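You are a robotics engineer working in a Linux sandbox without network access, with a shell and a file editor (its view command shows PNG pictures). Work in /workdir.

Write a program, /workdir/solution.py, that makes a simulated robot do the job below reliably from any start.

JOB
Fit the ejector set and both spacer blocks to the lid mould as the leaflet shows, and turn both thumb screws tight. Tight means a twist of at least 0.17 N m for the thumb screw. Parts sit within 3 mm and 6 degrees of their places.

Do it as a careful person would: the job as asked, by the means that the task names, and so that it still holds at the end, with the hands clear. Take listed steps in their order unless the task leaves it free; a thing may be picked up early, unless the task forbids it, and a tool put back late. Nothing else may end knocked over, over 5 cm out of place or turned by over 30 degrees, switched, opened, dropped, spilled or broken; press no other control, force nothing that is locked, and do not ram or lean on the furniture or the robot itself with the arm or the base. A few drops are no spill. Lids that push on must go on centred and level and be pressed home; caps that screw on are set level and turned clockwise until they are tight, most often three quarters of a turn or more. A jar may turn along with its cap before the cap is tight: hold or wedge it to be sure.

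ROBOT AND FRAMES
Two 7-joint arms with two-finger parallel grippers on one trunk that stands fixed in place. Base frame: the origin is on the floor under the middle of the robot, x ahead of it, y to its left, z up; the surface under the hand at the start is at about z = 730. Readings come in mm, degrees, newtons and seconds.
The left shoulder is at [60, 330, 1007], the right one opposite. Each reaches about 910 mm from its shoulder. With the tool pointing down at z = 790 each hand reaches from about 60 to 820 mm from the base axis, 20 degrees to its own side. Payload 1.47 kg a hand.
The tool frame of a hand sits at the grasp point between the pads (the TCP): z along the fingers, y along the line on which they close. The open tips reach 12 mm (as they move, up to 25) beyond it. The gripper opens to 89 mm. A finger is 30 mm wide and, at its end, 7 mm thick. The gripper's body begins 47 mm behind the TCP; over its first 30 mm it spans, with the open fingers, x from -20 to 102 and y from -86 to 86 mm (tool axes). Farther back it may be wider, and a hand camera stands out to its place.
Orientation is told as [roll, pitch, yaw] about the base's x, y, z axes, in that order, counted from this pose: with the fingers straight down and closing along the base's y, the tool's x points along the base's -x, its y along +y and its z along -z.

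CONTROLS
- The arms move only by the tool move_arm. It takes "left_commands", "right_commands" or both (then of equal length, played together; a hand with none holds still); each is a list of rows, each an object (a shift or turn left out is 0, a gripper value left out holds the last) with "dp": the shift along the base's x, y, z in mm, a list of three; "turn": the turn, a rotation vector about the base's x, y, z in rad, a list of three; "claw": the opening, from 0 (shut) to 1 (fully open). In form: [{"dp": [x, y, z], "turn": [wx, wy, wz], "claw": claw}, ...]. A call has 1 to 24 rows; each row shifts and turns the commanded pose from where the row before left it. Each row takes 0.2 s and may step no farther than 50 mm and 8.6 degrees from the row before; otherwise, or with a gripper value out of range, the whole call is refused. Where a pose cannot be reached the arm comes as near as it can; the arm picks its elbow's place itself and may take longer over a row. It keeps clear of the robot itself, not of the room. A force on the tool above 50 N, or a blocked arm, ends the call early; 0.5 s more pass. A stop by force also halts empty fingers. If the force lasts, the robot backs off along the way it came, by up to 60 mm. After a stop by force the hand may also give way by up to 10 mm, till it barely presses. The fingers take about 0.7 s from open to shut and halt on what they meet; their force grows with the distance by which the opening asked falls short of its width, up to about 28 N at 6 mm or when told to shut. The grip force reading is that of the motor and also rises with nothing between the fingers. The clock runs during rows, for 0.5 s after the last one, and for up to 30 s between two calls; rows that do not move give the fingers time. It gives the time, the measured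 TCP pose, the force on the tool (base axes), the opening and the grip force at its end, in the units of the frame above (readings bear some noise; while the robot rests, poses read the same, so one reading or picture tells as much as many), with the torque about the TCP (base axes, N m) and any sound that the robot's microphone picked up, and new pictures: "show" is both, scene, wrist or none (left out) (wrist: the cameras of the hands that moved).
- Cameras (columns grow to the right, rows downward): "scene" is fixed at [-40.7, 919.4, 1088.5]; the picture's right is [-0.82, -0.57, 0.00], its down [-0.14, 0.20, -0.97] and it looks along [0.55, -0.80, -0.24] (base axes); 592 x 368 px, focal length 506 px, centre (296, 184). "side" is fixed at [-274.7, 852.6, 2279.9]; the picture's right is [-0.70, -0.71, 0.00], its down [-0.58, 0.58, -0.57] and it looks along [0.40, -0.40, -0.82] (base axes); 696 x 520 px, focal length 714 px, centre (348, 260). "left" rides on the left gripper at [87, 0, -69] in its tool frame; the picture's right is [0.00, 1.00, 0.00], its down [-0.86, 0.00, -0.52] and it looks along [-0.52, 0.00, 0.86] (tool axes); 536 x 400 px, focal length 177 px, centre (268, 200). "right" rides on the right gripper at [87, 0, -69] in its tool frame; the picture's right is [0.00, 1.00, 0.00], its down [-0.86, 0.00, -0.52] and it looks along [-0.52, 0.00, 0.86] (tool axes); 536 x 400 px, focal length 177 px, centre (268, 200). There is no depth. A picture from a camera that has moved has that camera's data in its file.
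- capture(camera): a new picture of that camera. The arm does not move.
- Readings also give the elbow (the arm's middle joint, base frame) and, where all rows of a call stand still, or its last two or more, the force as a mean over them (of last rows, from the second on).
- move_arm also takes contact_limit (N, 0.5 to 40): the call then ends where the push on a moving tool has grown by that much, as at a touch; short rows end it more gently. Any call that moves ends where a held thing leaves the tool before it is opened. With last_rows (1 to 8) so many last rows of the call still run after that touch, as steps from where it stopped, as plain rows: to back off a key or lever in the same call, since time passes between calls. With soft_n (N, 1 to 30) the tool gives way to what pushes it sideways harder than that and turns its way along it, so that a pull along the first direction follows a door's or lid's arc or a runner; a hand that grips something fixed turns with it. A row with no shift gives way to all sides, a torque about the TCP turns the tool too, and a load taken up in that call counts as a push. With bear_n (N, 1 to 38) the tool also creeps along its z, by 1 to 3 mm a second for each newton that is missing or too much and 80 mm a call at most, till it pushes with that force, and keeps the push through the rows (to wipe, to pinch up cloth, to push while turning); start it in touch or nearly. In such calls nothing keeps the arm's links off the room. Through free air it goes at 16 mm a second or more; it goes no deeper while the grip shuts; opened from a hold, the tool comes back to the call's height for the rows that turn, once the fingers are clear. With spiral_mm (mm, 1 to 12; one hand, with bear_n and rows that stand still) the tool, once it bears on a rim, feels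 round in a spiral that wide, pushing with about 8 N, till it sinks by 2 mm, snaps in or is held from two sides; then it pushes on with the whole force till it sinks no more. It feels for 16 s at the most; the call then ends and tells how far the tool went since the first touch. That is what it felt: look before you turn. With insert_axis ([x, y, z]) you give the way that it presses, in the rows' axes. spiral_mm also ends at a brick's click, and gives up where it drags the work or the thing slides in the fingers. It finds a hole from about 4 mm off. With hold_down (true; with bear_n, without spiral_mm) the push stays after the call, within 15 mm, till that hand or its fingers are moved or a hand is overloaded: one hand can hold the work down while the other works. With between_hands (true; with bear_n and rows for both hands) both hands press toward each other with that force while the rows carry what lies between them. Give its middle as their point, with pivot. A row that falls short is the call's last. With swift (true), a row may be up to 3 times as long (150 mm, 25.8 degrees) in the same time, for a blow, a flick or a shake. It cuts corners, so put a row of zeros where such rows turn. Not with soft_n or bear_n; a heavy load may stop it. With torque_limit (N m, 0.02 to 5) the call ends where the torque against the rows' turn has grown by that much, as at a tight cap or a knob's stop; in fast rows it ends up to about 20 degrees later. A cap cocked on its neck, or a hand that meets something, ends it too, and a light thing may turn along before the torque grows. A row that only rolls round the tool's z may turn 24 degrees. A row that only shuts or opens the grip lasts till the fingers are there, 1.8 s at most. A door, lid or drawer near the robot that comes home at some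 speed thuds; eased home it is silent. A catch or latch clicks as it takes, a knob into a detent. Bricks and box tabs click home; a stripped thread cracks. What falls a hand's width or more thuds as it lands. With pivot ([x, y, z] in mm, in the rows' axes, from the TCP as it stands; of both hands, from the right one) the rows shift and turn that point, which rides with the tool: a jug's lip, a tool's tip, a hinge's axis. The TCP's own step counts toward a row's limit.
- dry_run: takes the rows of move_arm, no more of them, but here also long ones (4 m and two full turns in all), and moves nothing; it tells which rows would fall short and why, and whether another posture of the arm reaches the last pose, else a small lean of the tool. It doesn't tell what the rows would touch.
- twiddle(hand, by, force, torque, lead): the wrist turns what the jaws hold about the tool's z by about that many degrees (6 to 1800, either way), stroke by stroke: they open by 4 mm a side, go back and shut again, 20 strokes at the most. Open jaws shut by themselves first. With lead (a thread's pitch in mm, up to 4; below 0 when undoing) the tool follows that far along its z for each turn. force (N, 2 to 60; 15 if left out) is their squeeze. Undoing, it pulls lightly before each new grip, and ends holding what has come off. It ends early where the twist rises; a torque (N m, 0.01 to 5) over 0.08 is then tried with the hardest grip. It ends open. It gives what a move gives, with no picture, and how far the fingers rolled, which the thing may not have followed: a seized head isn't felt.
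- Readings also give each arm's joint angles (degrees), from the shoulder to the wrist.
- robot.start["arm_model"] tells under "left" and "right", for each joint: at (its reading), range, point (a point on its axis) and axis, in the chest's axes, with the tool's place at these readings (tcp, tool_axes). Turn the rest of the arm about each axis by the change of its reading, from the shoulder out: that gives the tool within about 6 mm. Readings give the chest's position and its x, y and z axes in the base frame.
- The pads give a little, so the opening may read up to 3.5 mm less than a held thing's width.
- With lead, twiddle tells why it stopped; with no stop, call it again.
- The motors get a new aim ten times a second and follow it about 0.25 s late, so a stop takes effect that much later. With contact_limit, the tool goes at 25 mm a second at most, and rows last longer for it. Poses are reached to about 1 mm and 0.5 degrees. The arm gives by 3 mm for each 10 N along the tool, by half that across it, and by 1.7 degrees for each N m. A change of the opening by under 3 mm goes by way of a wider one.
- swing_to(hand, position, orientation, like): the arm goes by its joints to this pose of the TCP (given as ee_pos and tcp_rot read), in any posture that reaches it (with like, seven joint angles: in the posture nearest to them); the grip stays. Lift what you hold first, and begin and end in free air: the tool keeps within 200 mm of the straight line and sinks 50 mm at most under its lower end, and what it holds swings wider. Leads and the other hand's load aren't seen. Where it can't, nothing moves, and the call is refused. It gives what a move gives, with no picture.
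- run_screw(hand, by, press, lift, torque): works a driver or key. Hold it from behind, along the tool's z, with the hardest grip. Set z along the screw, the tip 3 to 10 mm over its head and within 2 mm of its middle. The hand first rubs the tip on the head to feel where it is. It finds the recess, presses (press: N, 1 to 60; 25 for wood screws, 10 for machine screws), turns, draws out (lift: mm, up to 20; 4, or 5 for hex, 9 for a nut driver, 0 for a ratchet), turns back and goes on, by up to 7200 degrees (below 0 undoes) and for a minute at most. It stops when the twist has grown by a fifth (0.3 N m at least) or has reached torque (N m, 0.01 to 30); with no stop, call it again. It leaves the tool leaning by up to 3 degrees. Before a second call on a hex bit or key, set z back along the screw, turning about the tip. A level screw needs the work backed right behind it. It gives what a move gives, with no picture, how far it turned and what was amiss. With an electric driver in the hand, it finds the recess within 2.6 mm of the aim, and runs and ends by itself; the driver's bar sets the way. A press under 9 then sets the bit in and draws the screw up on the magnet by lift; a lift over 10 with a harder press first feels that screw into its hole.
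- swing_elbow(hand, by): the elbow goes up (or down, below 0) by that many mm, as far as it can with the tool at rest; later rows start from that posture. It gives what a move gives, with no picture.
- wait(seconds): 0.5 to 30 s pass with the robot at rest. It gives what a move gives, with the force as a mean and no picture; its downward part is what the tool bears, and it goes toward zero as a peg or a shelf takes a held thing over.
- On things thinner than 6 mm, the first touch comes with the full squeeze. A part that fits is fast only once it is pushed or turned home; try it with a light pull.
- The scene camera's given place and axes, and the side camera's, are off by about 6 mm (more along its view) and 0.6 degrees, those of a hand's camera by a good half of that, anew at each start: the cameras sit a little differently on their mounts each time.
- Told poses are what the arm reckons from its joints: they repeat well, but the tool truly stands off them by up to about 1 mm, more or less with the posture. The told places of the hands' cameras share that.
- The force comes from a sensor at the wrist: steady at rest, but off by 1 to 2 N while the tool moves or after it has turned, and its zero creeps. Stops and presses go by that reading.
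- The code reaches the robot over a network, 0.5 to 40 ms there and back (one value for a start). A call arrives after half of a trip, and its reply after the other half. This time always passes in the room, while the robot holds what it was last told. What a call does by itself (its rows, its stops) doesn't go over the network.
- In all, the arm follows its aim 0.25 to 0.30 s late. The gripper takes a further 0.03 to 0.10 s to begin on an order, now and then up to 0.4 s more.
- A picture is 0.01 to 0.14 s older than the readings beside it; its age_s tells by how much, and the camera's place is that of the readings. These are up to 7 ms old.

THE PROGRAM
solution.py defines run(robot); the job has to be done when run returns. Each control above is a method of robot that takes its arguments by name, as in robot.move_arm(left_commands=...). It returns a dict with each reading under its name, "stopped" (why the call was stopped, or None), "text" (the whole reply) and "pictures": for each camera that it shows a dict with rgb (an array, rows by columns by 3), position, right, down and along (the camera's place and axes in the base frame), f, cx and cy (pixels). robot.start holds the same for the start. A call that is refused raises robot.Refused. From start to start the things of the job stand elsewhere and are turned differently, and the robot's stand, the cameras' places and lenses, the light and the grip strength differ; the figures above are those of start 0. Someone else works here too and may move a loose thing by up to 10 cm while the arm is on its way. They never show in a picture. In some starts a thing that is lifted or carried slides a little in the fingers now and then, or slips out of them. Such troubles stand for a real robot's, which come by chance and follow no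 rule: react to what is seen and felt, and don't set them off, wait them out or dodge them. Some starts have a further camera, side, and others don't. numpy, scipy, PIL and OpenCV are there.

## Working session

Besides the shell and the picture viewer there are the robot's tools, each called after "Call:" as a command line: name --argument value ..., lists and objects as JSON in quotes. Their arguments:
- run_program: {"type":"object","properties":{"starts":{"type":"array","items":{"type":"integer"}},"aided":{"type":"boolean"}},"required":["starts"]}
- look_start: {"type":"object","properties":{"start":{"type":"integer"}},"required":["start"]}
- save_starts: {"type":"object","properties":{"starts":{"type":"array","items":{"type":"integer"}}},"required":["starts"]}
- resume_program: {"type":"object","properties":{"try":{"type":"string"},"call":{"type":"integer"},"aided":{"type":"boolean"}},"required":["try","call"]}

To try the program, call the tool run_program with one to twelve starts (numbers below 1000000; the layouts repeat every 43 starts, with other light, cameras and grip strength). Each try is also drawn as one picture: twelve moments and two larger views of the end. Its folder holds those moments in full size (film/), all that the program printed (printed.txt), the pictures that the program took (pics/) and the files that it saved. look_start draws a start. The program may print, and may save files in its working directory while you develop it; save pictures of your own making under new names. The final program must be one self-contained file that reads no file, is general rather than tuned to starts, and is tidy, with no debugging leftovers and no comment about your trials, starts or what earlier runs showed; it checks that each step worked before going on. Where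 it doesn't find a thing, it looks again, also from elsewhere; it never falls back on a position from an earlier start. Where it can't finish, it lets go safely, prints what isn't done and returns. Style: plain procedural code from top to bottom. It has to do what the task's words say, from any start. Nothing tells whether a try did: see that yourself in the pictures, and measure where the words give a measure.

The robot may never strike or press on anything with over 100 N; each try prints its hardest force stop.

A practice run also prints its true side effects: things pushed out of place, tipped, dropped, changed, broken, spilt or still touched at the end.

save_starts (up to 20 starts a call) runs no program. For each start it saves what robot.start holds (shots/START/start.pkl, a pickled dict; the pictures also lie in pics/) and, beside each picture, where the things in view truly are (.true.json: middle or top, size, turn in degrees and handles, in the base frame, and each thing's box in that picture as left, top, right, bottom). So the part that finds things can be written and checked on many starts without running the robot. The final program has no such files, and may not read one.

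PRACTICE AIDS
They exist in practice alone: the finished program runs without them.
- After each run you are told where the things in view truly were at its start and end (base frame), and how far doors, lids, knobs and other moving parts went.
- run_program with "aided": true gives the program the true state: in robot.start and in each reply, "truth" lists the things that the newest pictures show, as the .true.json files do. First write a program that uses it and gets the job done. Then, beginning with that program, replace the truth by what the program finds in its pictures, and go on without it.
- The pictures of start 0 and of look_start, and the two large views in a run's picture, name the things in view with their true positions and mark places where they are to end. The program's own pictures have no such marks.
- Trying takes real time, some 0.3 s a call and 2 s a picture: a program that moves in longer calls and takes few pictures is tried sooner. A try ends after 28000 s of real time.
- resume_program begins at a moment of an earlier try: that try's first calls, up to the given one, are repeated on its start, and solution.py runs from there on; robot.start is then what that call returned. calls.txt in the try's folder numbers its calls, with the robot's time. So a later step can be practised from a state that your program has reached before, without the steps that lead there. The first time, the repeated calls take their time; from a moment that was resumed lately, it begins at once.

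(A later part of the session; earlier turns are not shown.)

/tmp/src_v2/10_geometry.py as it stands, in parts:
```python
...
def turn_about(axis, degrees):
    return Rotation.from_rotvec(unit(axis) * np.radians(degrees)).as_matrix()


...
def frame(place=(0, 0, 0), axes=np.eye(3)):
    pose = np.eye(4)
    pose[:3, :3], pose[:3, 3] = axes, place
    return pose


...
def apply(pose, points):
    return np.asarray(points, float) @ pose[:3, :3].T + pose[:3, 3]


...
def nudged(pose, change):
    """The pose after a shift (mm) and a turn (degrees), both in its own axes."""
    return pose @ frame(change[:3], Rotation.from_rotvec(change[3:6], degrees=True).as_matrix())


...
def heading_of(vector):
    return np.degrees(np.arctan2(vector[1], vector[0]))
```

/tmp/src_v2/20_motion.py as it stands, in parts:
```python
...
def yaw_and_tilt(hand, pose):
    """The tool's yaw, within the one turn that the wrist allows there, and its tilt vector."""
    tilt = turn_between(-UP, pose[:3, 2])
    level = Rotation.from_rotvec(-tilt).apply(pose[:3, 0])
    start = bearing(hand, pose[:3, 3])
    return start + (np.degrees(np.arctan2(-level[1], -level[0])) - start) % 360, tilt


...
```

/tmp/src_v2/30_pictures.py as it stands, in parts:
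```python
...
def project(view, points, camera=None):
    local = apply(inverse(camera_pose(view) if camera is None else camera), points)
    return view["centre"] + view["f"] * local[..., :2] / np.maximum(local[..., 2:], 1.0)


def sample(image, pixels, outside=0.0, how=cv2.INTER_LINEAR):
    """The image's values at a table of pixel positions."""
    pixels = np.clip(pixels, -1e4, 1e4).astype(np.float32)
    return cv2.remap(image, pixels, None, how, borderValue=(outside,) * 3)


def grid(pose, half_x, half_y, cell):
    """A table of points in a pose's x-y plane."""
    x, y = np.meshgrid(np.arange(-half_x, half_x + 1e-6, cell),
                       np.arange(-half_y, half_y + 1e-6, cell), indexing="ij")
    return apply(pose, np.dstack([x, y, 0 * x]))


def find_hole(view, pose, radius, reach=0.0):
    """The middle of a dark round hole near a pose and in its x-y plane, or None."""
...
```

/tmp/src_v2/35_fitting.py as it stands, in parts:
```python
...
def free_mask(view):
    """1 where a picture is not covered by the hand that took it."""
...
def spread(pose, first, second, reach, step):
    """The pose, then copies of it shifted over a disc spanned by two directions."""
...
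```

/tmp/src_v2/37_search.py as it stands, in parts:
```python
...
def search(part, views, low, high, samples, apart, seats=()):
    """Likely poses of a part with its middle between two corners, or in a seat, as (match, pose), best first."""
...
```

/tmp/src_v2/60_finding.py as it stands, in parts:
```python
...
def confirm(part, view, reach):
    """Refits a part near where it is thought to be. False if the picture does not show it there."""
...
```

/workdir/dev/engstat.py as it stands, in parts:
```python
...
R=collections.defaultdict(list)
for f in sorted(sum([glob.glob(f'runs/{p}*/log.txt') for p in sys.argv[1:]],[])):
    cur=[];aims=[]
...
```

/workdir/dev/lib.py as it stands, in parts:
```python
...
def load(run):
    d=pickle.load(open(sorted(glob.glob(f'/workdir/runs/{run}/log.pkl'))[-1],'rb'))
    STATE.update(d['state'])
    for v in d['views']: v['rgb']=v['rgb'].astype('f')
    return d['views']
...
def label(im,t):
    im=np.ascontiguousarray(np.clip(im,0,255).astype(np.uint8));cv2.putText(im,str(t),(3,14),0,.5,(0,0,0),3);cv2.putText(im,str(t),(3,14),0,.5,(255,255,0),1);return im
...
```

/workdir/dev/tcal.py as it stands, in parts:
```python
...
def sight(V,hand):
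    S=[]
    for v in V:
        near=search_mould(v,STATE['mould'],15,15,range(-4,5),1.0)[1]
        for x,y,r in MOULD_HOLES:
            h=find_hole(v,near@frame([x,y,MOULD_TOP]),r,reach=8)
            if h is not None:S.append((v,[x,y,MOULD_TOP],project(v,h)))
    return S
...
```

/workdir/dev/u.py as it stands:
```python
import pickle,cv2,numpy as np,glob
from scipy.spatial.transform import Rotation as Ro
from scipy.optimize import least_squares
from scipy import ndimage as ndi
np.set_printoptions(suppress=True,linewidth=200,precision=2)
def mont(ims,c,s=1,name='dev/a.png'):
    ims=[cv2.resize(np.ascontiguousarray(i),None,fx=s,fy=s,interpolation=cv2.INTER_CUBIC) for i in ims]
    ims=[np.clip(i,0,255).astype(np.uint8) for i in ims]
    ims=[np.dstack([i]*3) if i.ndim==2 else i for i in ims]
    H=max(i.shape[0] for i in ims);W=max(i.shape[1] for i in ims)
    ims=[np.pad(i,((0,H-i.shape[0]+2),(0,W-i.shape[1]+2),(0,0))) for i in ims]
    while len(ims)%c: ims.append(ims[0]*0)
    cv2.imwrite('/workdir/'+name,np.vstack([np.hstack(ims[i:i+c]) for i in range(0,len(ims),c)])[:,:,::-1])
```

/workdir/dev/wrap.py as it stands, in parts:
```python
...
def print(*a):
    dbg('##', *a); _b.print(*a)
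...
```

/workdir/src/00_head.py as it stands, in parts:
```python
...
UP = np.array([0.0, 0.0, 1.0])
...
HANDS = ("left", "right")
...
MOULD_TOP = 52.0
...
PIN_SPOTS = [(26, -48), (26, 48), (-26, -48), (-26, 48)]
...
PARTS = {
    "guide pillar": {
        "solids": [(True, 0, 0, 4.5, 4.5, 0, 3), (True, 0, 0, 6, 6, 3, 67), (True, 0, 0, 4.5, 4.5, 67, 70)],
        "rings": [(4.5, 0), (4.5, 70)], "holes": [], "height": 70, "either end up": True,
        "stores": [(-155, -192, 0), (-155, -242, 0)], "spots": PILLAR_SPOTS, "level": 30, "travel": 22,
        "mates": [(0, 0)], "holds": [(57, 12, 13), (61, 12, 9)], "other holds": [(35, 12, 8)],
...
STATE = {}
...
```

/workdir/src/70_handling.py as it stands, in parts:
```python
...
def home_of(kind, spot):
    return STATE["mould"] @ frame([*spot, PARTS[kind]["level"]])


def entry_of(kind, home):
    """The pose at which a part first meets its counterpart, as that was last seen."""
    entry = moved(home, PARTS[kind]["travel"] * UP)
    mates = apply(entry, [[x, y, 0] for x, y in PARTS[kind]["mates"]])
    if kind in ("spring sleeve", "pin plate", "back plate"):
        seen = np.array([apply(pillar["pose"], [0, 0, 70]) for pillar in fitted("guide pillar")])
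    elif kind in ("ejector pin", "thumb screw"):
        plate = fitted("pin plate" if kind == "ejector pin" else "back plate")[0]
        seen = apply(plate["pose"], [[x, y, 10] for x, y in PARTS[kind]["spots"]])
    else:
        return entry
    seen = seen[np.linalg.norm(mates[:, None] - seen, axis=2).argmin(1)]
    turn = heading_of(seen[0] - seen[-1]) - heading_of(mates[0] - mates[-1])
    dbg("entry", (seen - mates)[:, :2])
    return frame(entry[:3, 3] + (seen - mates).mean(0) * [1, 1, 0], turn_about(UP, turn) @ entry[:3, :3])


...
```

```bash
cd /workdir && python3 - <<'E'
exec(open('dev/lib.py').read())
import json
from PIL import Image
def rect(d,k,M):
    j=json.load(open(d+k+'.json'));im=np.asarray(Image.open(d+k+'.png').convert('RGB'),'f')
    C=frame(j['position'],np.array([j['right'],j['down'],j['along']]).T);v={'f':j['f'],'centre':np.array([j['cx'],j['cy']])}
    return label(sample(im,project(v,grid(frame([*M,824]),48,75,.3),C),how=cv2.INTER_CUBIC),k)
ims=[rect('runs/029_start866647/pics/',k+'_left',(548,105)) for k in ('299','327','332','334','344','348','361','392','423')]
Image.fromarray(np.vstack([np.hstack(ims[i:i+3]) for i in (0,3,6)])).save('/tmp/a.png')
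E
ls runs/029_start841572/pics | grep png | tail -n +80 | tr '\n' ' '
```

```text
370_left.png 380_left.png 388_left.png 396_right.png 406_right.png 420_right.png 428_left.png 436_left.png 458_left.png 463_left.png 472_left.png 538_left.png 544_right.png 547_right.png 549_right.png 555_right.png 557_right.png 559_right.png 563_right.png 567_right.png 572_right.png 578_right.png 586_right.png 597_right.png 607_right.png 623_right.png 630_left.png 639_left.png 691_left.png 695_left.png 697_left.png 699_left.png 702_left.png 704_left.png 706_left.png 710_left.png 714_left.png 718_left.png 727_right.png 735_right.png 746_right.png 758_right.png 775_right.png 780_right.png 788_right.png 803_right.png 808_right.png 817_right.png 856_right.png 862_right.png 871_right.png 897_right.png 904_left.png 914_left.png 925_left.png 932_right.png 941_right.png 950_right.png 
```

View /tmp/a.png

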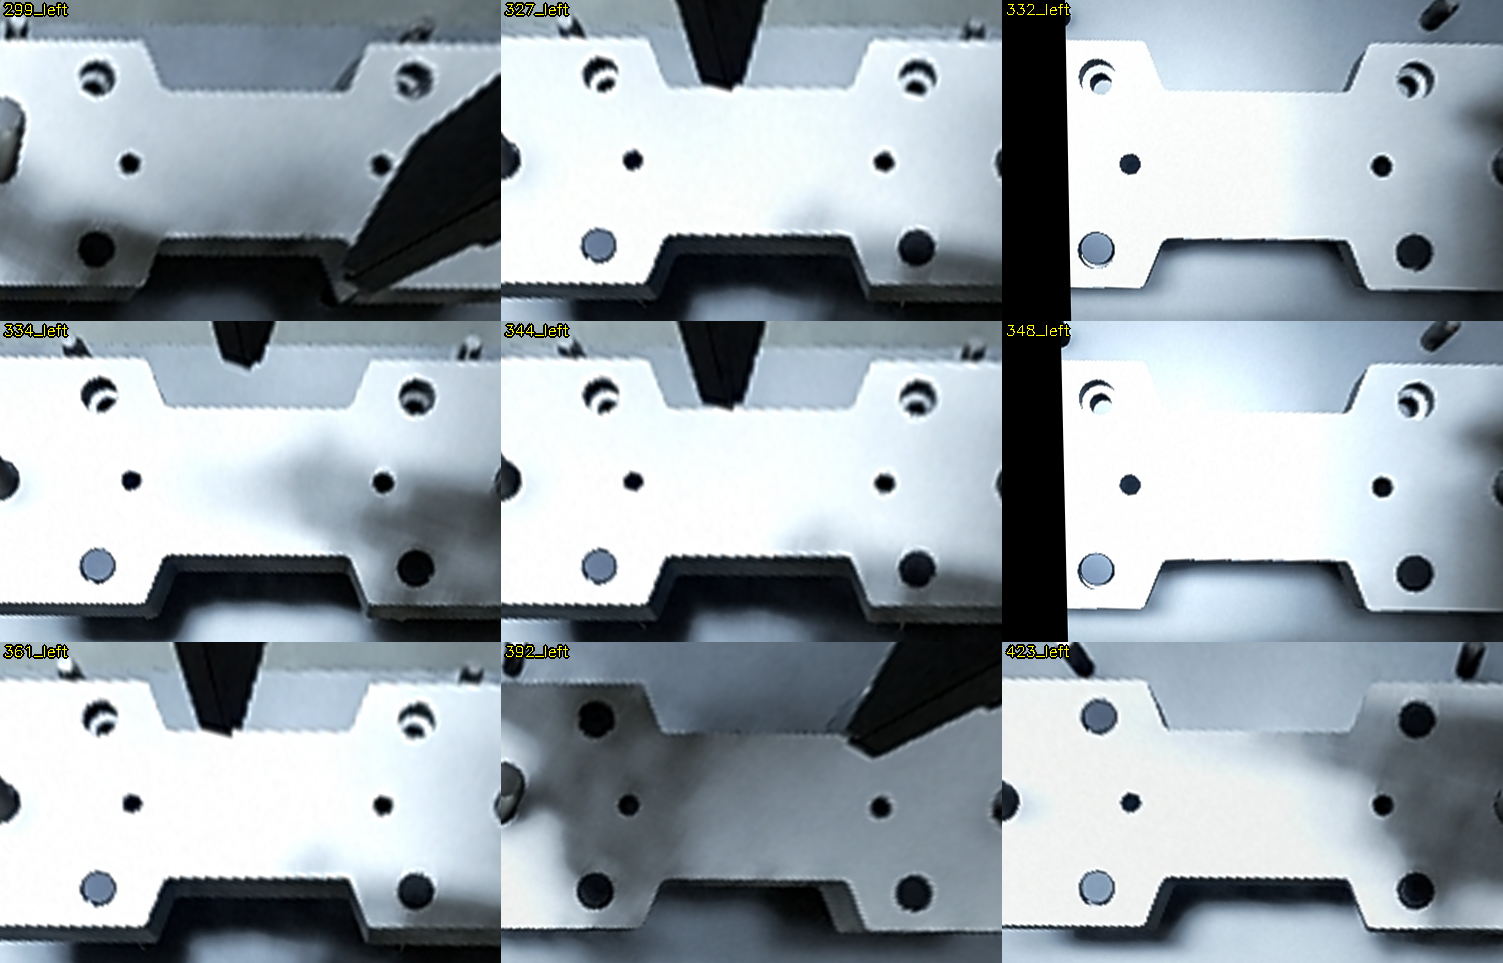

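```bash
cd /workdir && cat > dev/tseat.py <<'E'
exec(open('/workdir/dev/lib.py').read())
cfg=[(3.7,2),(3.2,2),(3.2,2.5),(2.8,2),(3.2,3)]
R={True:[],False:[]}
for d in sorted(glob.glob('/workdir/runs/018_*')+glob.glob('/workdir/runs/028_*')+glob.glob('/workdir/runs/030_*')):
    V=[v for v in load(d.split('/')[-1]) if v['tag']=='after ejector pin']
    if len(V)!=4: continue
    for i,v in enumerate(V):
        for j,sp in enumerate(PIN_SPOTS):
            home=home_of('ejector pin',sp);row=[]
            for r,s in cfg:
                disc=grid(frame(),4,4,.5).reshape(-1,3);disc=disc[np.linalg.norm(disc,axis=1)<r]+UP*72
                discs=spread(home,(1,0,0),(0,1,0),s,.5)[:,None,:3,3]+disc
                if sample(free_mask(v),project(v,discs)).all(): row.append(np.log(sample(v['rgb'].mean(2),project(v,discs))+25).std(1).min())
            if len(row)==len(cfg): R[j<=i].append(row)
np.set_printoptions(precision=3,suppress=True)
print(cfg);a,b=np.sort(R[True],0),np.sort(R[False],0);print('seated',len(a));print(a[-6:]);print('empty',len(b));print(b[:6],np.median(b,0))
E
python3 dev/tseat.py; python3 - <<'E'
from PIL import Image, ImageDraw
d='/workdir/runs/029_start841572/pics/'
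n=['472_left','538_left','567_right','639_left','691_left','714_left']
W=Image.new('RGB',(536*3,400*2))
for i,k in enumerate(n):
    im=Image.open(d+k+'.png').convert('RGB').point(lambda v:255*(v/255)**0.7);ImageDraw.Draw(im).text((5,5),k,fill='red');W.paste(im,(536*(i%3),400*(i//3)))
W.save('/tmp/a.png')
E
```

```text
[(3.7, 2), (3.2, 2), (3.2, 2.5), (2.8, 2), (3.2, 3)]
seated 170
[[0.13  0.092 0.092 0.076 0.092]
 [0.13  0.099 0.099 0.079 0.099]
 [0.132 0.101 0.099 0.081 0.099]
 [0.133 0.105 0.101 0.085 0.101]
 [0.136 0.106 0.106 0.086 0.106]
 [0.147 0.106 0.106 0.088 0.106]]
empty 73
[[0.164 0.145 0.112 0.128 0.104]
 [0.168 0.152 0.139 0.14  0.116]
 [0.173 0.156 0.144 0.143 0.139]
 [0.185 0.157 0.146 0.152 0.14 ]
 [0.206 0.171 0.152 0.161 0.152]
 [0.227 0.223 0.157 0.185 0.157]] [0.486 0.451 0.426 0.393 0.403]
```

View /tmp/a.png

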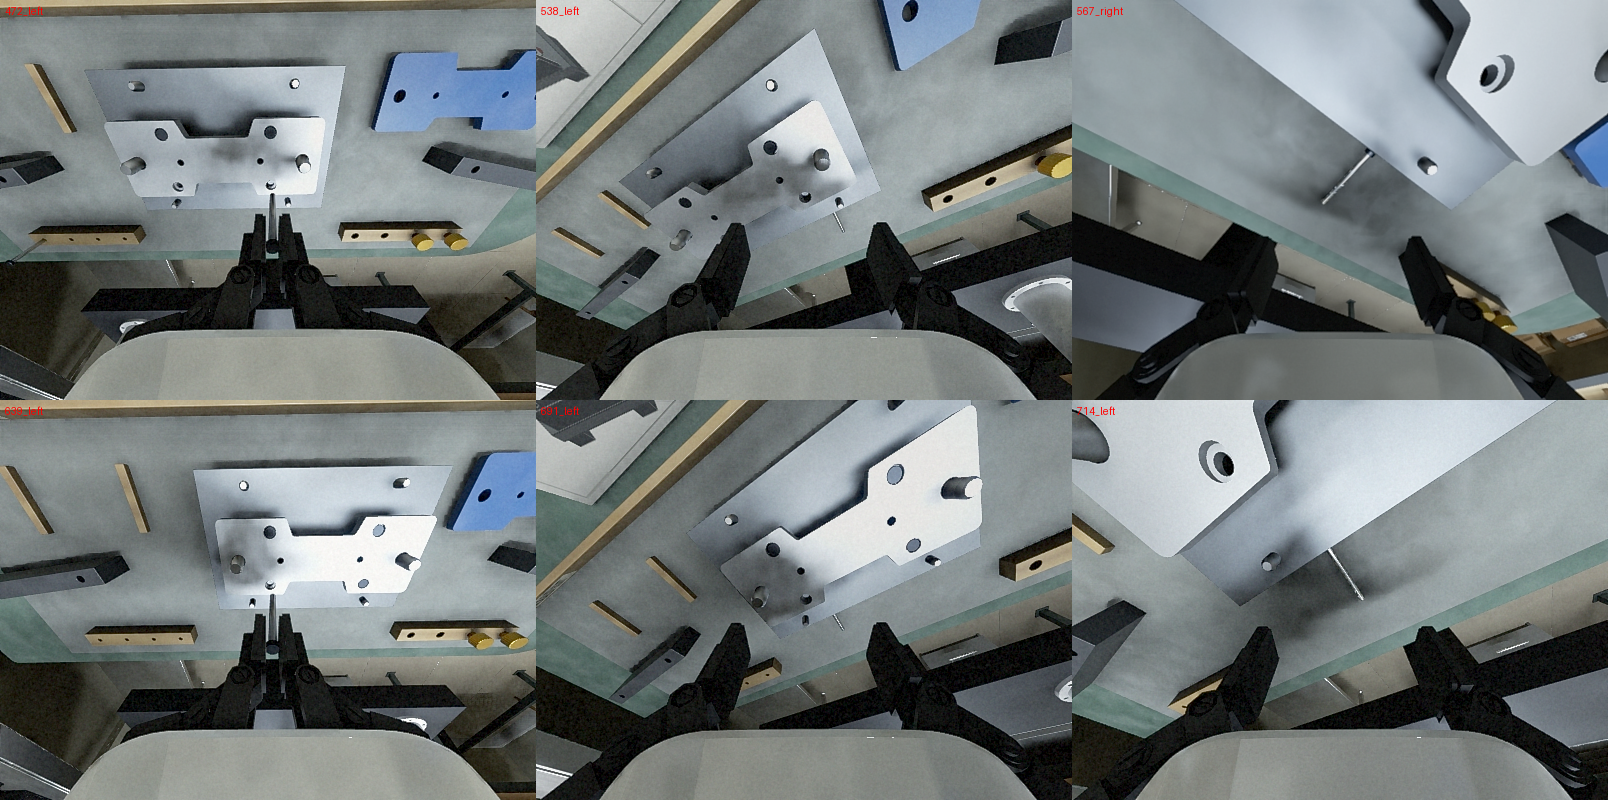

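```bash
cd /workdir && cat > dev/theld.py <<'E'
exec(open('/workdir/dev/lib.py').read())
import re
def dbg(*a): pass
def mark(*a): pass
np.set_printoptions(precision=1,suppress=True,linewidth=200)
KIND=sys.argv[1];rows=[]
for d in sorted(glob.glob('/workdir/runs/018_*')+glob.glob('/workdir/runs/028_*')+glob.glob('/workdir/runs/030_*')):
    V=load(d.split('/')[-1]);txt=open(d+'/log.txt').read();allp=STATE['parts'];order_=list(PARTS)
    for sec in txt.split('===== ')[1:]:
        if not sec.startswith(KIND) or '##' in sec.replace('## the thumb screw is tight',''): continue
        spot=eval(re.match(r'[a-z ]+(\(.*\))',sec)[1]);v=V[int(re.search(r'view (\d+) held',sec)[1])]
        if v['tool'][2,2]>-.99: continue
        m=re.search(r'entry (.*)',sec);old=np.array(eval(m[1]))[0] if m else np.zeros(2)
        R=turn_about(UP,yaw_and_tilt(v['hand'],v['tool'])[0])[:2,:2]
        eng={}
        for a,b,c in re.findall(r'engage (\[.*?\]) (\[.*?\]) depth (\S+)',sec): eng.setdefault(a,[old+R@eval(b)[:2],0])[1]=float(c)
        STATE['parts']=[dict(p) for p in allp if order_.index(p['kind'])<order_.index(KIND) and p['kind']!='ejector pin']
        nom=apply(STATE['mould'],[*spot,0])[:2]
        if KIND=='guide pillar':
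            h=find_hole(v,STATE['mould']@frame([*spot,MOULD_TOP]),6.3,reach=5);ok=h is not None;new=h[:2]-nom if ok else old
        else:
            pl=[p for p in STATE['parts'] if p['kind']==('pin plate' if KIND=='ejector pin' else 'back plate')][0]
            ok=confirm(pl,v,2.0)
            c=apply(pl['pose'],[[*spot,10],[-spot[0],-spot[1],10]])[:,:2]-nom;new=c[np.linalg.norm(c,axis=1).argmin()]
        for p,dep in eng.values(): rows.append((dep>4.5,*(R.T@(p-old)),*(R.T@(p-new))))
        if len(eng)>1 or not ok or np.linalg.norm(new-old)>1: print(d[14:],v['hand'][0],spot,ok,'new-old(tool)',R.T@(new-old),'tries',len(eng),'found',R.T@(p-old))
a=np.array(rows);np.set_printoptions(precision=2)
for f in (1,0):
    b=a[a[:,0]==f,1:];print('success' if f else 'fail',len(b),'mean',b.mean(0),'sd',b.std(0),'median dist',np.median(np.hypot(*b[:,:2].T)).round(2),np.median(np.hypot(*b[:,2:].T)).round(2))
E
for k in "ejector pin" "guide pillar" "thumb screw"; do echo "== $k"; python3 dev/theld.py "$k"; done
```

```text
== ejector pin
018_start84 l (-26, 48) True new-old(tool) [-0.1  1. ] tries 1 found [0.2 0.2]
028_start933199 l (-26, 48) True new-old(tool) [-1.2  0.1] tries 1 found [-0.5  0.2]
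030_start761133 l (26, 48) True new-old(tool) [-1.1  0.4] tries 1 found [ 0.4 -0.2]
030_start841572 l (26, 48) True new-old(tool) [ 1.2 -0.9] tries 2 found [-0.5 -0. ]
030_start841572 l (-26, -48) True new-old(tool) [ 0.4 -0.3] tries 2 found [-1.1 -0.2]
030_start841572 l (-26, 48) True new-old(tool) [ 0.6 -0.4] tries 8 found [-0.3 -1.4]
success 63 mean [-0.16  0.06 -0.06 -0.08] sd [0.38 0.35 0.6  0.47] median dist 0.45 0.63
fail 9 mean [ 0.16 -0.02 -0.49  0.41] sd [0.54 0.71 0.59 0.73] median dist 0.89 0.95
== guide pillar
018_start63 r (0, -78) False new-old(tool) [0. 0.] tries 1 found [ 0.1 -0.3]
030_start841572 l (0, 78) False new-old(tool) [0. 0.] tries 7 found [2.2 0.8]
success 33 mean [0.12 0.07 0.17 0.09] sd [0.52 0.3  0.53 0.29] median dist 0.38 0.38
fail 6 mean [-0.02 -0.05 -0.02 -0.05] sd [0.53 0.97 0.53 0.97] median dist 0.89 0.89
== thumb screw
success 32 mean [-0.02 -0.01  0.05 -0.03] sd [0.37 0.28 0.48 0.38] median dist 0.44 0.53
fail 0 mean [nan nan nan nan] sd [nan nan nan nan] median dist nan nan
/workdir/dev/theld.py:29: RuntimeWarning: Mean of empty slice.
  b=a[a[:,0]==f,1:];print('success' if f else 'fail',len(b),'mean',b.mean(0),'sd',b.std(0),'median dist',np.median(np.hypot(*b[:,:2].T)).round(2),np.median(np.hypot(*b[:,2:].T)).round(2))
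numpy/_core/_methods.py:136: RuntimeWarning: invalid value encountered in divide
  ret = um.true_divide(
numpy/_core/_methods.py:222: RuntimeWarning: Degrees of freedom <= 0 for slice
  ret = _var(a, axis=axis, dtype=dtype, out=out, ddof=ddof,
numpy/_core/_methods.py:180: RuntimeWarning: invalid value encountered in divide
  arrmean = um.true_divide(arrmean, div, out=arrmean,
numpy/_core/_methods.py:211: RuntimeWarning: invalid value encountered in divide
  ret = um.true_divide(
numpy/_core/fromnumeric.py:3860: RuntimeWarning: Mean of empty slice.
  return _methods._mean(a, axis=axis, dtype=dtype,
numpy/_core/_methods.py:144: RuntimeWarning: invalid value encountered in scalar divide
  ret = ret.dtype.type(ret / rcount)
```

```bash
cd /workdir && cat > dev/tjoint.py <<'E'
import sys
args=sys.argv[1:];sys.argv=sys.argv[:1]
exec(open('/workdir/dev/tcal.py').read())
AM=pickle.load(open('/workdir/shots/0/start.pkl','rb'))['arm_model']
def about(p,a,deg):
    R=turn_about(a,deg);return frame(p-R@p,R)
def axes_at(hand,q):
    m=AM[hand];T=frame([0,0,1007.]);out=[]
    for p,a,q0,q1 in zip(m['point'],m['axis'],m['at'],q):
        out.append((apply(T,p),T[:3,:3]@a));T=T@about(np.array(p),np.array(a),q1-q0)
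    return out
def corr(ax,d):
    T=frame()
    for (p,a),x in zip(ax,d): T=T@about(p,a,x)
    return T
for run in args:
  A=load(run);C=pickle.load(open(f'/workdir/runs/{run}/log.pkl','rb'))['calls']
  for hand in HANDS:
    VV=[v for v in A if 'calibrate' in v['stack'] and v['hand']==hand]
    for v in VV: v['ax']=axes_at(hand,C[v['call']-1][2][hand+'_joint angles'])
    for k in range(0,len(VV) if hand=='left' else 8,8):
      W=VV[k:k+8];S=sight(W,hand);told=STATE['mount'][hand];rough=STATE['mould']
      G_=[(v,np.array([h for u,h,p in S if u is v]),np.array([p for u,h,p in S if u is v])) for v in W]
      for w in (100,2,.5):
        def mis(x):
            m,M=nudged(told,x[:6]),nudged(rough,[*x[6:9],0,0,x[9]])
            return np.concatenate([(project(v,apply(M,h),corr(v['ax'],x[10:])@v['tool']@m)-px).ravel() for v,h,px in G_]+[w*x[10:]])
        r=least_squares(mis,np.zeros(17));x=r.x;M=nudged(rough,[*x[6:9],0,0,x[9]])
        print(run[4:],hand[0],w,'rms %.2f'%np.sqrt(np.mean(r.fun[:-7]**2)),x[:6],apply(M,[0,0,52]),'%.2f'%heading_of(M[:3,0]),x[10:])
E
python3 dev/tjoint.py 030_start841572 030_start866647 030_start761133 028_start29
```

```text
start841572 l 100 rms 0.40 [-0.52  0.92 -0.36  0.17  0.23 -0.1 ] [596.79   1.37 797.94] -0.95 [ 0.  0. -0.  0.  0.  0. -0.]
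start841572 l 2 rms 0.09 [-0.86  0.85 -0.01  0.1   0.4  -0.36] [594.82   0.68 793.42] -0.58 [ 0.    0.27  0.04  0.24  0.29 -0.31 -0.  ]
start841572 l 0.5 rms 0.07 [-0.69  0.88  0.03  0.1   0.35 -0.43] [595.04  -0.04 791.87] -0.54 [-0.    0.51  0.05  0.12  0.36 -0.42 -0.02]
start841572 l 100 rms 0.40 [-0.96  1.22 -0.63  0.23  0.37 -0.04] [596.83   1.49 798.15] -0.95 [ 0.  0. -0.  0.  0.  0. -0.]
start841572 l 2 rms 0.12 [-1.41  1.35 -0.53  0.18  0.6  -0.31] [594.3    0.84 794.  ] -0.56 [-0.    0.27  0.06  0.22  0.27 -0.19 -0.  ]
start841572 l 0.5 rms 0.11 [-1.36  1.44 -0.56  0.18  0.59 -0.39] [594.5    0.48 792.68] -0.51 [-0.    0.48  0.05  0.11  0.33 -0.26 -0.06]
start841572 l 100 rms 0.46 [-0.48  0.16  0.    0.05  0.22 -0.07] [596.82   1.45 797.19] -0.98 [-0.  0. -0.  0.  0.  0. -0.]
start841572 l 2 rms 0.22 [-0.8   0.29  0.1  -0.01  0.43 -0.42] [594.3    0.09 793.09] -0.54 [-0.    0.29  0.09  0.18  0.33 -0.22 -0.  ]
start841572 l 0.5 rms 0.21 [-0.6   0.42  0.03 -0.01  0.37 -0.46] [594.56  -0.44 791.56] -0.47 [-0.    0.56  0.09  0.04  0.41 -0.3   0.01]
start841572 r 100 rms 0.13 [-0.23  0.39 -0.32  0.07  0.07  0.13] [598.07   5.9  794.03] 0.11 [-0. -0. -0.  0.  0.  0.  0.]
start841572 r 2 rms 0.13 [-0.06  0.51 -0.47  0.09  0.    0.14] [598.09   5.35 794.4 ] 0.03 [-0.   -0.04 -0.04  0.02  0.01  0.05  0.  ]
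start841572 r 0.5 rms 0.12 [-0.02  0.47 -0.45  0.08 -0.01  0.12] [598.     5.26 794.89] 0.05 [-0.   -0.13 -0.04  0.07 -0.01  0.06  0.01]
start866647 l 100 rms 0.15 [ 0.01  0.02 -0.    0.    0.   -0.01] [548.31 105.63 794.2 ] 0.14 [ 0.  0. -0.  0. -0. -0. -0.]
start866647 l 2 rms 0.14 [-0.07 -0.07  0.13 -0.01 -0.01  0.07] [548.29 106.96 793.51] 0.15 [-0.   -0.   -0.11  0.08 -0.02 -0.03 -0.01]
start866647 l 0.5 rms 0.14 [-0.18 -0.15  0.24 -0.01 -0.    0.05] [548.86 108.78 793.41] 0.25 [-0.   -0.05 -0.3   0.15 -0.03 -0.05 -0.1 ]
start866647 r 100 rms 0.13 [-0.03  0.01 -0.01  0.    0.02 -0.01] [548.12 105.34 793.41] 0.06 [0. 0. 0. 0. 0. 0. 0.]
start866647 r 2 rms 0.11 [ 0.15  0.14 -0.13  0.01 -0.06  0.01] [547.49 105.28 793.38] 0.03 [-0.   -0.02  0.03  0.06  0.02  0.03  0.  ]
start866647 r 0.5 rms 0.11 [ 0.18  0.11 -0.11  0.01 -0.07  0.01] [547.29 105.37 793.85] 0.05 [-0.   -0.09  0.05  0.09  0.01  0.05  0.01]
start761133 l 100 rms 0.16 [-0.01 -0.04 -0.01 -0.02  0.    0.01] [547.85  54.84 794.29] 0.33 [ 0.  0.  0.  0. -0. -0.  0.]
start761133 l 2 rms 0.10 [ 0.11 -0.42  0.56 -0.07 -0.11  0.14] [547.75  55.18 792.23] 0.18 [ 0.    0.11 -0.04  0.09 -0.03 -0.18  0.  ]
start761133 l 0.5 rms 0.10 [ 0.12 -0.47  0.67 -0.07 -0.13  0.16] [547.98  55.68 791.72] 0.19 [-0.    0.15 -0.1   0.1  -0.03 -0.22 -0.01]
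start761133 r 100 rms 0.15 [ 0.02 -0.02  0.03 -0.   -0.   -0.  ] [547.13  55.85 793.8 ] -0.15 [-0.  0.  0.  0. -0. -0.  0.]
start761133 r 2 rms 0.10 [ 0.01 -0.44  0.55 -0.08  0.08 -0.14] [547.05  55.66 792.13] 0.08 [-0.    0.08  0.02  0.06 -0.11 -0.11  0.  ]
start761133 r 0.5 rms 0.10 [-0.04 -0.49  0.61 -0.08  0.11 -0.19] [547.15  55.53 791.77] 0.09 [ 0.    0.11  0.    0.06 -0.12 -0.13  0.03]
start29 l 100 rms 0.17 [ 0.01 -0.04 -0.01 -0.01 -0.   -0.03] [548.26 -44.93 794.01] 0.03 [-0.  0.  0.  0.  0. -0.  0.]
start29 l 2 rms 0.12 [-0.08 -0.28  0.33 -0.06 -0.    0.01] [547.6  -44.98 792.33] -0.03 [ 0.    0.07  0.03  0.11  0.02 -0.12  0.  ]
start29 l 0.5 rms 0.11 [ 0.   -0.36  0.45 -0.06 -0.04  0.04] [547.62 -45.06 792.2 ] -0.05 [-0.    0.06  0.03  0.13  0.02 -0.16  0.03]
start29 r 100 rms 0.12 [ 0.02 -0.01  0.   -0.   -0.01  0.  ] [547.26 -44.08 793.46] 0.08 [ 0.  0. -0.  0.  0. -0. -0.]
start29 r 2 rms 0.09 [-0.21 -0.07  0.12  0.    0.03  0.12] [547.49 -43.48 793.44] -0.05 [-0.    0.    0.   -0.    0.11 -0.08 -0.01]
start29 r 0.5 rms 0.09 [-0.19 -0.11  0.18  0.    0.02  0.21] [547.68 -43.29 793.34] -0.08 [-0.    0.03 -0.   -0.02  0.14 -0.12 -0.07]
```

```bash
cd /workdir; ls; ls src dev; wc -l src/* solution.py; cat dev/final.sh dev/build.sh
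```

```text
__pycache__
dev
pics
runs
shots
solution.py
src
start0
dev:
a.png
arm.py
b.png
ba.py
base0.py
build.sh
c.png
collect.py
ed.py
engstat.py
final.sh
layouts.py
lib.py
lint.py
ma.png
marks.py
mb.png
ms.png
odd.py
sum.py
t.py
tcal.py
tcarry.py
tclose.py
theld.py
tjoint.py
tmatch.py
tmem.py
tmoved.py
tpin.py
tpitch.py
tplan.py
tplan43.py
tpush.py
trecheck.py
trecheck2.py
tsearch.py
tseat.py
tshow.py
tstuck.py
tsurvey.py
tw.py
u.py
views.py
where.py
wrap.py
x1.py
x2.py
x_after.py
x_common.py
x_drop.py
x_shape.py
x_torque.py
x_torque2.py
x_torque3.py
x_torque4.py

src:
00_head.py
10_geometry.py
15_shapes.py
20_motion.py
30_pictures.py
35_fitting.py
37_search.py
40_calibrate.py
50_planning.py
55_travel.py
60_finding.py
70_handling.py
90_run.py
   146 src/00_head.py
    53 src/10_geometry.py
   223 src/15_shapes.py
   136 src/20_motion.py
    65 src/30_pictures.py
   122 src/35_fitting.py
   205 src/37_search.py
    82 src/40_calibrate.py
   232 src/50_planning.py
   113 src/55_travel.py
   182 src/60_finding.py
   364 src/70_handling.py
    51 src/90_run.py
  1941 solution.py
  3915 total
#!/bin/bash
cd /workdir; cat src/*.py | grep -v -E '^\s*dbg\(|# dbg$' > solution.py; python3 dev/lint.py solution.py; grep -n -i -E 'dbg|mark\(|note_search|"tag"|truth' solution.py
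#!/bin/bash
cd /workdir; cat src/*.py "$@" dev/wrap.py > solution.py; python3 dev/lint.py solution.py
```

```bash
cd /workdir; cat src/60_finding.py
```

```text
# ---------------------------------------------------------------- finding the parts

def viewpoints(hand, point, height):
    """Three tool poses from which a hand's camera sees a point from different sides, and their cost."""
    poses, total = [], 0.0
    for turn in (110, 180, 250):
        choices = []
        for more, ahead, lean in itertools.product((0, 30, -30), (20, -15, 55), (0, 20, -15)):
            yaw = bearing(hand, point) + turn + more
            pose = frame(point + turn_about(UP, yaw) @ [ahead, 0, height], tool_axes(yaw, lean))
            pose = at_height(pose, max(pose[2, 3], STATE["mould"][2, 3] + 85))
            cost = reach_cost(hand, moved(pose, 60 * UP)) + abs(more) / 15 + abs(ahead - 20) / 30 + abs(lean) / 15
            choices.append((cost, pose))
        for cost, pose in sorted(choices, key=lambda choice: choice[0]):
            if cost < np.inf and clearance(pose, 88, []) > 11:
                poses.append(at_height(pose, max(pose[2, 3], *clear_heights([pose], gripper_skin(88), skyline()))))
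                total += cost - 20
                break
    return total, poses


def look_at(point, height):
    """Pictures of a point from several sides, by the hand that gets there best."""
    options = {hand: viewpoints(hand, point, height) for hand in HANDS}
    hand = min(HANDS, key=lambda name: options[name][0])
    return look_from(hand, options[hand][1])


def look_from(hand, poses):
    take_turn(hand)
    views = []
    for pose in poses:
        try:
            travel(hand, pose, FULL_OPENING)
        except Trouble:
            rise(hand, 140)
            take_turn(hand)
        STATE["tag"] = "look"  # dbg
        views.append(look(hand))
    return views


def survey(stations):
    """Pictures of the whole board, from (x, y, yaw) in the mould's frame and their mirror images."""
    views = []
    for hand in HANDS[::-1]:
        side = np.sign(SHOULDER[hand][1])
        poses = [STATE["mould"] @ frame([x, side * y, 185], tool_axes(180 + side * yaw)) for x, y, yaw in stations]
        views += look_from(hand, [drawn_in(hand, pose, EASY_REACH) for pose in poses])
    return views


def seats_for(part):
    """For each free store of a part, and for its place, the poses in which it may have dropped into it."""
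    kind, shape = part["kind"], PARTS[part["kind"]]
    seats = [STATE["mould"] @ frame(store) for store in shape["stores"]]
    if kind == STATE["step"][0]:
        seats.append(home_of(*STATE["step"]))
    taken = [other["pose"] for other in STATE["parts"] if other["kind"] == kind and other["pose"] is not None]
    return [np.concatenate([spread(moved(seat, height * UP), (1, 0, 0), (0, 1, 0), 1.5, 0.75)
                            for height in range(0, shape["travel"], 2)])
            for seat in seats if all(pose_gap(seat, pose)[0] > 10 for pose in taken)]


def pin_is_seated(views, home):
    """Whether a recess of the pin plate shows the even face of a pin's head, and no hole."""
    disc = grid(frame(), 4, 4, 0.5).reshape(-1, 3)
    disc = disc[np.linalg.norm(disc, axis=1) < 3.7] + UP * PARTS["ejector pin"]["height"]
    discs = spread(home, (1, 0, 0), (0, 1, 0), 2.0, 0.5)[:, None, :3, 3] + disc
    unevenness = [np.log(sample(view["rgb"].mean(2), project(view, discs)) + 25).std(1).min()
                  for view in views if sample(free_mask(view), project(view, discs)).all()]
    dbg("seated", np.array(unevenness))
    return bool(unevenness) and np.median(unevenness) < 0.15


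def sure_match(kind):
    return 0.4 if kind in RODS else 0.43 if PARTS[kind]["stores"] else 0.5


def least_match(kind):
    return 0.3 if is_round(kind) else 0.5


def shows_well(view, part):
    eye, points = camera_pose(view)[:3, 3], apply(part["pose"], core_of(part["kind"]))
    return (np.linalg.norm(points - eye, axis=1).max() < 330
            and sample(free_mask(view), project(view, points)[None]).all()
            and (first_hit(surroundings(part), eye, points, 5.0) > 1).all())


def miss_parts(views):
    """The kinds of the loose parts that some pictures should show well and do not; these are noted as lost."""
    missing = []
    for part in STATE["parts"]:
        kind, pose = part["kind"], part["pose"]
        if pose is not None and part["spot"] is None and kind not in RACKED:
            matches = [best_shift([view], kind, [pose], 4, 1.0, surroundings(part))[0][0]
                       for view in views if shows_well(view, part)]
            if matches and max(matches) < 0.45:
                dbg("missing", kind, np.array(matches))
                lose(part, middle_of(kind, pose))
                missing.append(kind)
    return missing


def search_round(part, views, point, reach, samples, apart):
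    corner = STATE["mould"][:2, 3]
    low, high = (np.clip(point[:2] + way, corner + TABLE_AREA[0], corner + TABLE_AREA[1]) for way in (-reach, reach))
    seats = [seat for seat in seats_for(part) if np.abs(seat[0, :2, 3] - point[:2]).max() < reach]
    results = search(part, views, low, high, samples, apart, seats)
    note_search(part, views, low, high, samples, apart, seats, results)  # dbg
    return results


def pick_out(part, views, point, reach, tried):
    """Looks closely at the likeliest places in some pictures, until one of them surely shows the part."""
    kind = part["kind"]
    miss_parts(views)
    for match, pose in search_round(part, views, point, reach, 250000, 15 if is_round(kind) else 40)[:3]:
        middle = middle_of(kind, pose)
        if match < 0.22 or any(np.linalg.norm(middle - middle_of(kind, old)) < 10 for _, old in tried):
            continue
        close = look_at(middle, 55 if is_round(kind) else 85)
        if close:
            tried.append(search_round(part, close, middle, 25, 30000, 8)[0])
            if tried[-1][0] > sure_match(kind):
                return True
    return False


def find(part, overview=None):
    """Looks for a part: near where it was last, then all over the table."""
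    STATE["looking for"] = part  # dbg
    tried, middle = [], STATE["mould"][:3, 3]
    if overview is not None:
        sure = pick_out(part, overview, middle, 600, tried)
    else:
        near, home = np.append(part.get("near", middle)[:2], middle[2]), home_of(*STATE["step"])
        if part["kind"] == STATE["step"][0] == "ejector pin" and np.linalg.norm(near - home[:3, 3]) < 40 \
                and pin_is_seated(look_at(middle_of("ejector pin", home), 85), home):
            part.update({"pose": home, "stayed": True})
            return
        sure = pick_out(part, look_at(near, 150), near, 170, tried)
    for stations in SURVEYS:
        sure = sure or pick_out(part, survey(stations), middle, 600, tried)
    match, pose = max(tried, key=lambda result: result[0], default=(0, None))
    if match > 0.75 * sure_match(part["kind"]):
        part["pose"] = tidied(part["kind"], pose)
        part["stayed"] = "near" in part and np.linalg.norm((middle_of(part["kind"], pose) - part["near"])[:2]) < 3
    else:
        part["misses"] = part.get("misses", 0) + 1


def take_stock():
    """Lists all parts: those in their stores, and the loose ones where they are found."""
    for kind, shape in PARTS.items():
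        STATE["parts"] += [{"kind": kind, "pose": STATE["mould"] @ frame(store), "spot": None}
                           for store in shape["stores"]]
    overview = survey(SURVEYS[0])
    for kind in ("spacer block", "spring sleeve"):
        for _ in PARTS[kind]["spots"]:
            STATE["parts"].append({"kind": kind, "pose": None, "spot": None})
            find(STATE["parts"][-1], overview)


def confirm(part, view, reach):
    """Refits a part near where it is thought to be. False if the picture does not show it there."""
    kind, others, pose = part["kind"], surroundings(part), part["pose"]
    if kind in RODS and pose[2, 2] > 0.99:
        pose = refine([view], kind, pose, np.array([0.4, 0.4, 0.2, 1.0, 1.0, 0.01]), others,
                      (4.0, 3.0, 2.0, 1.5), pose @ frame(11 * UP))
    else:
        pose = best_shift([view], kind, [pose], reach, 1.0, others)[0][1]
        pose = refine([view], kind, pose, np.array([2, 2, 0.3, 0.2, 0.2, 3]), others)
    match = edge_match([view], kind, [pose], others)[0]
    dbg("confirm", kind, match, middle_of(kind, pose) - middle_of(kind, part["pose"]), "turn", pose_gap(pose, part["pose"])[1])
    mark(view, kind, part["pose"], pose, others)  # dbg
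    if match > least_match(kind):
        part["pose"] = pose
    return match > least_match(kind) or part.get("stayed", False)
```

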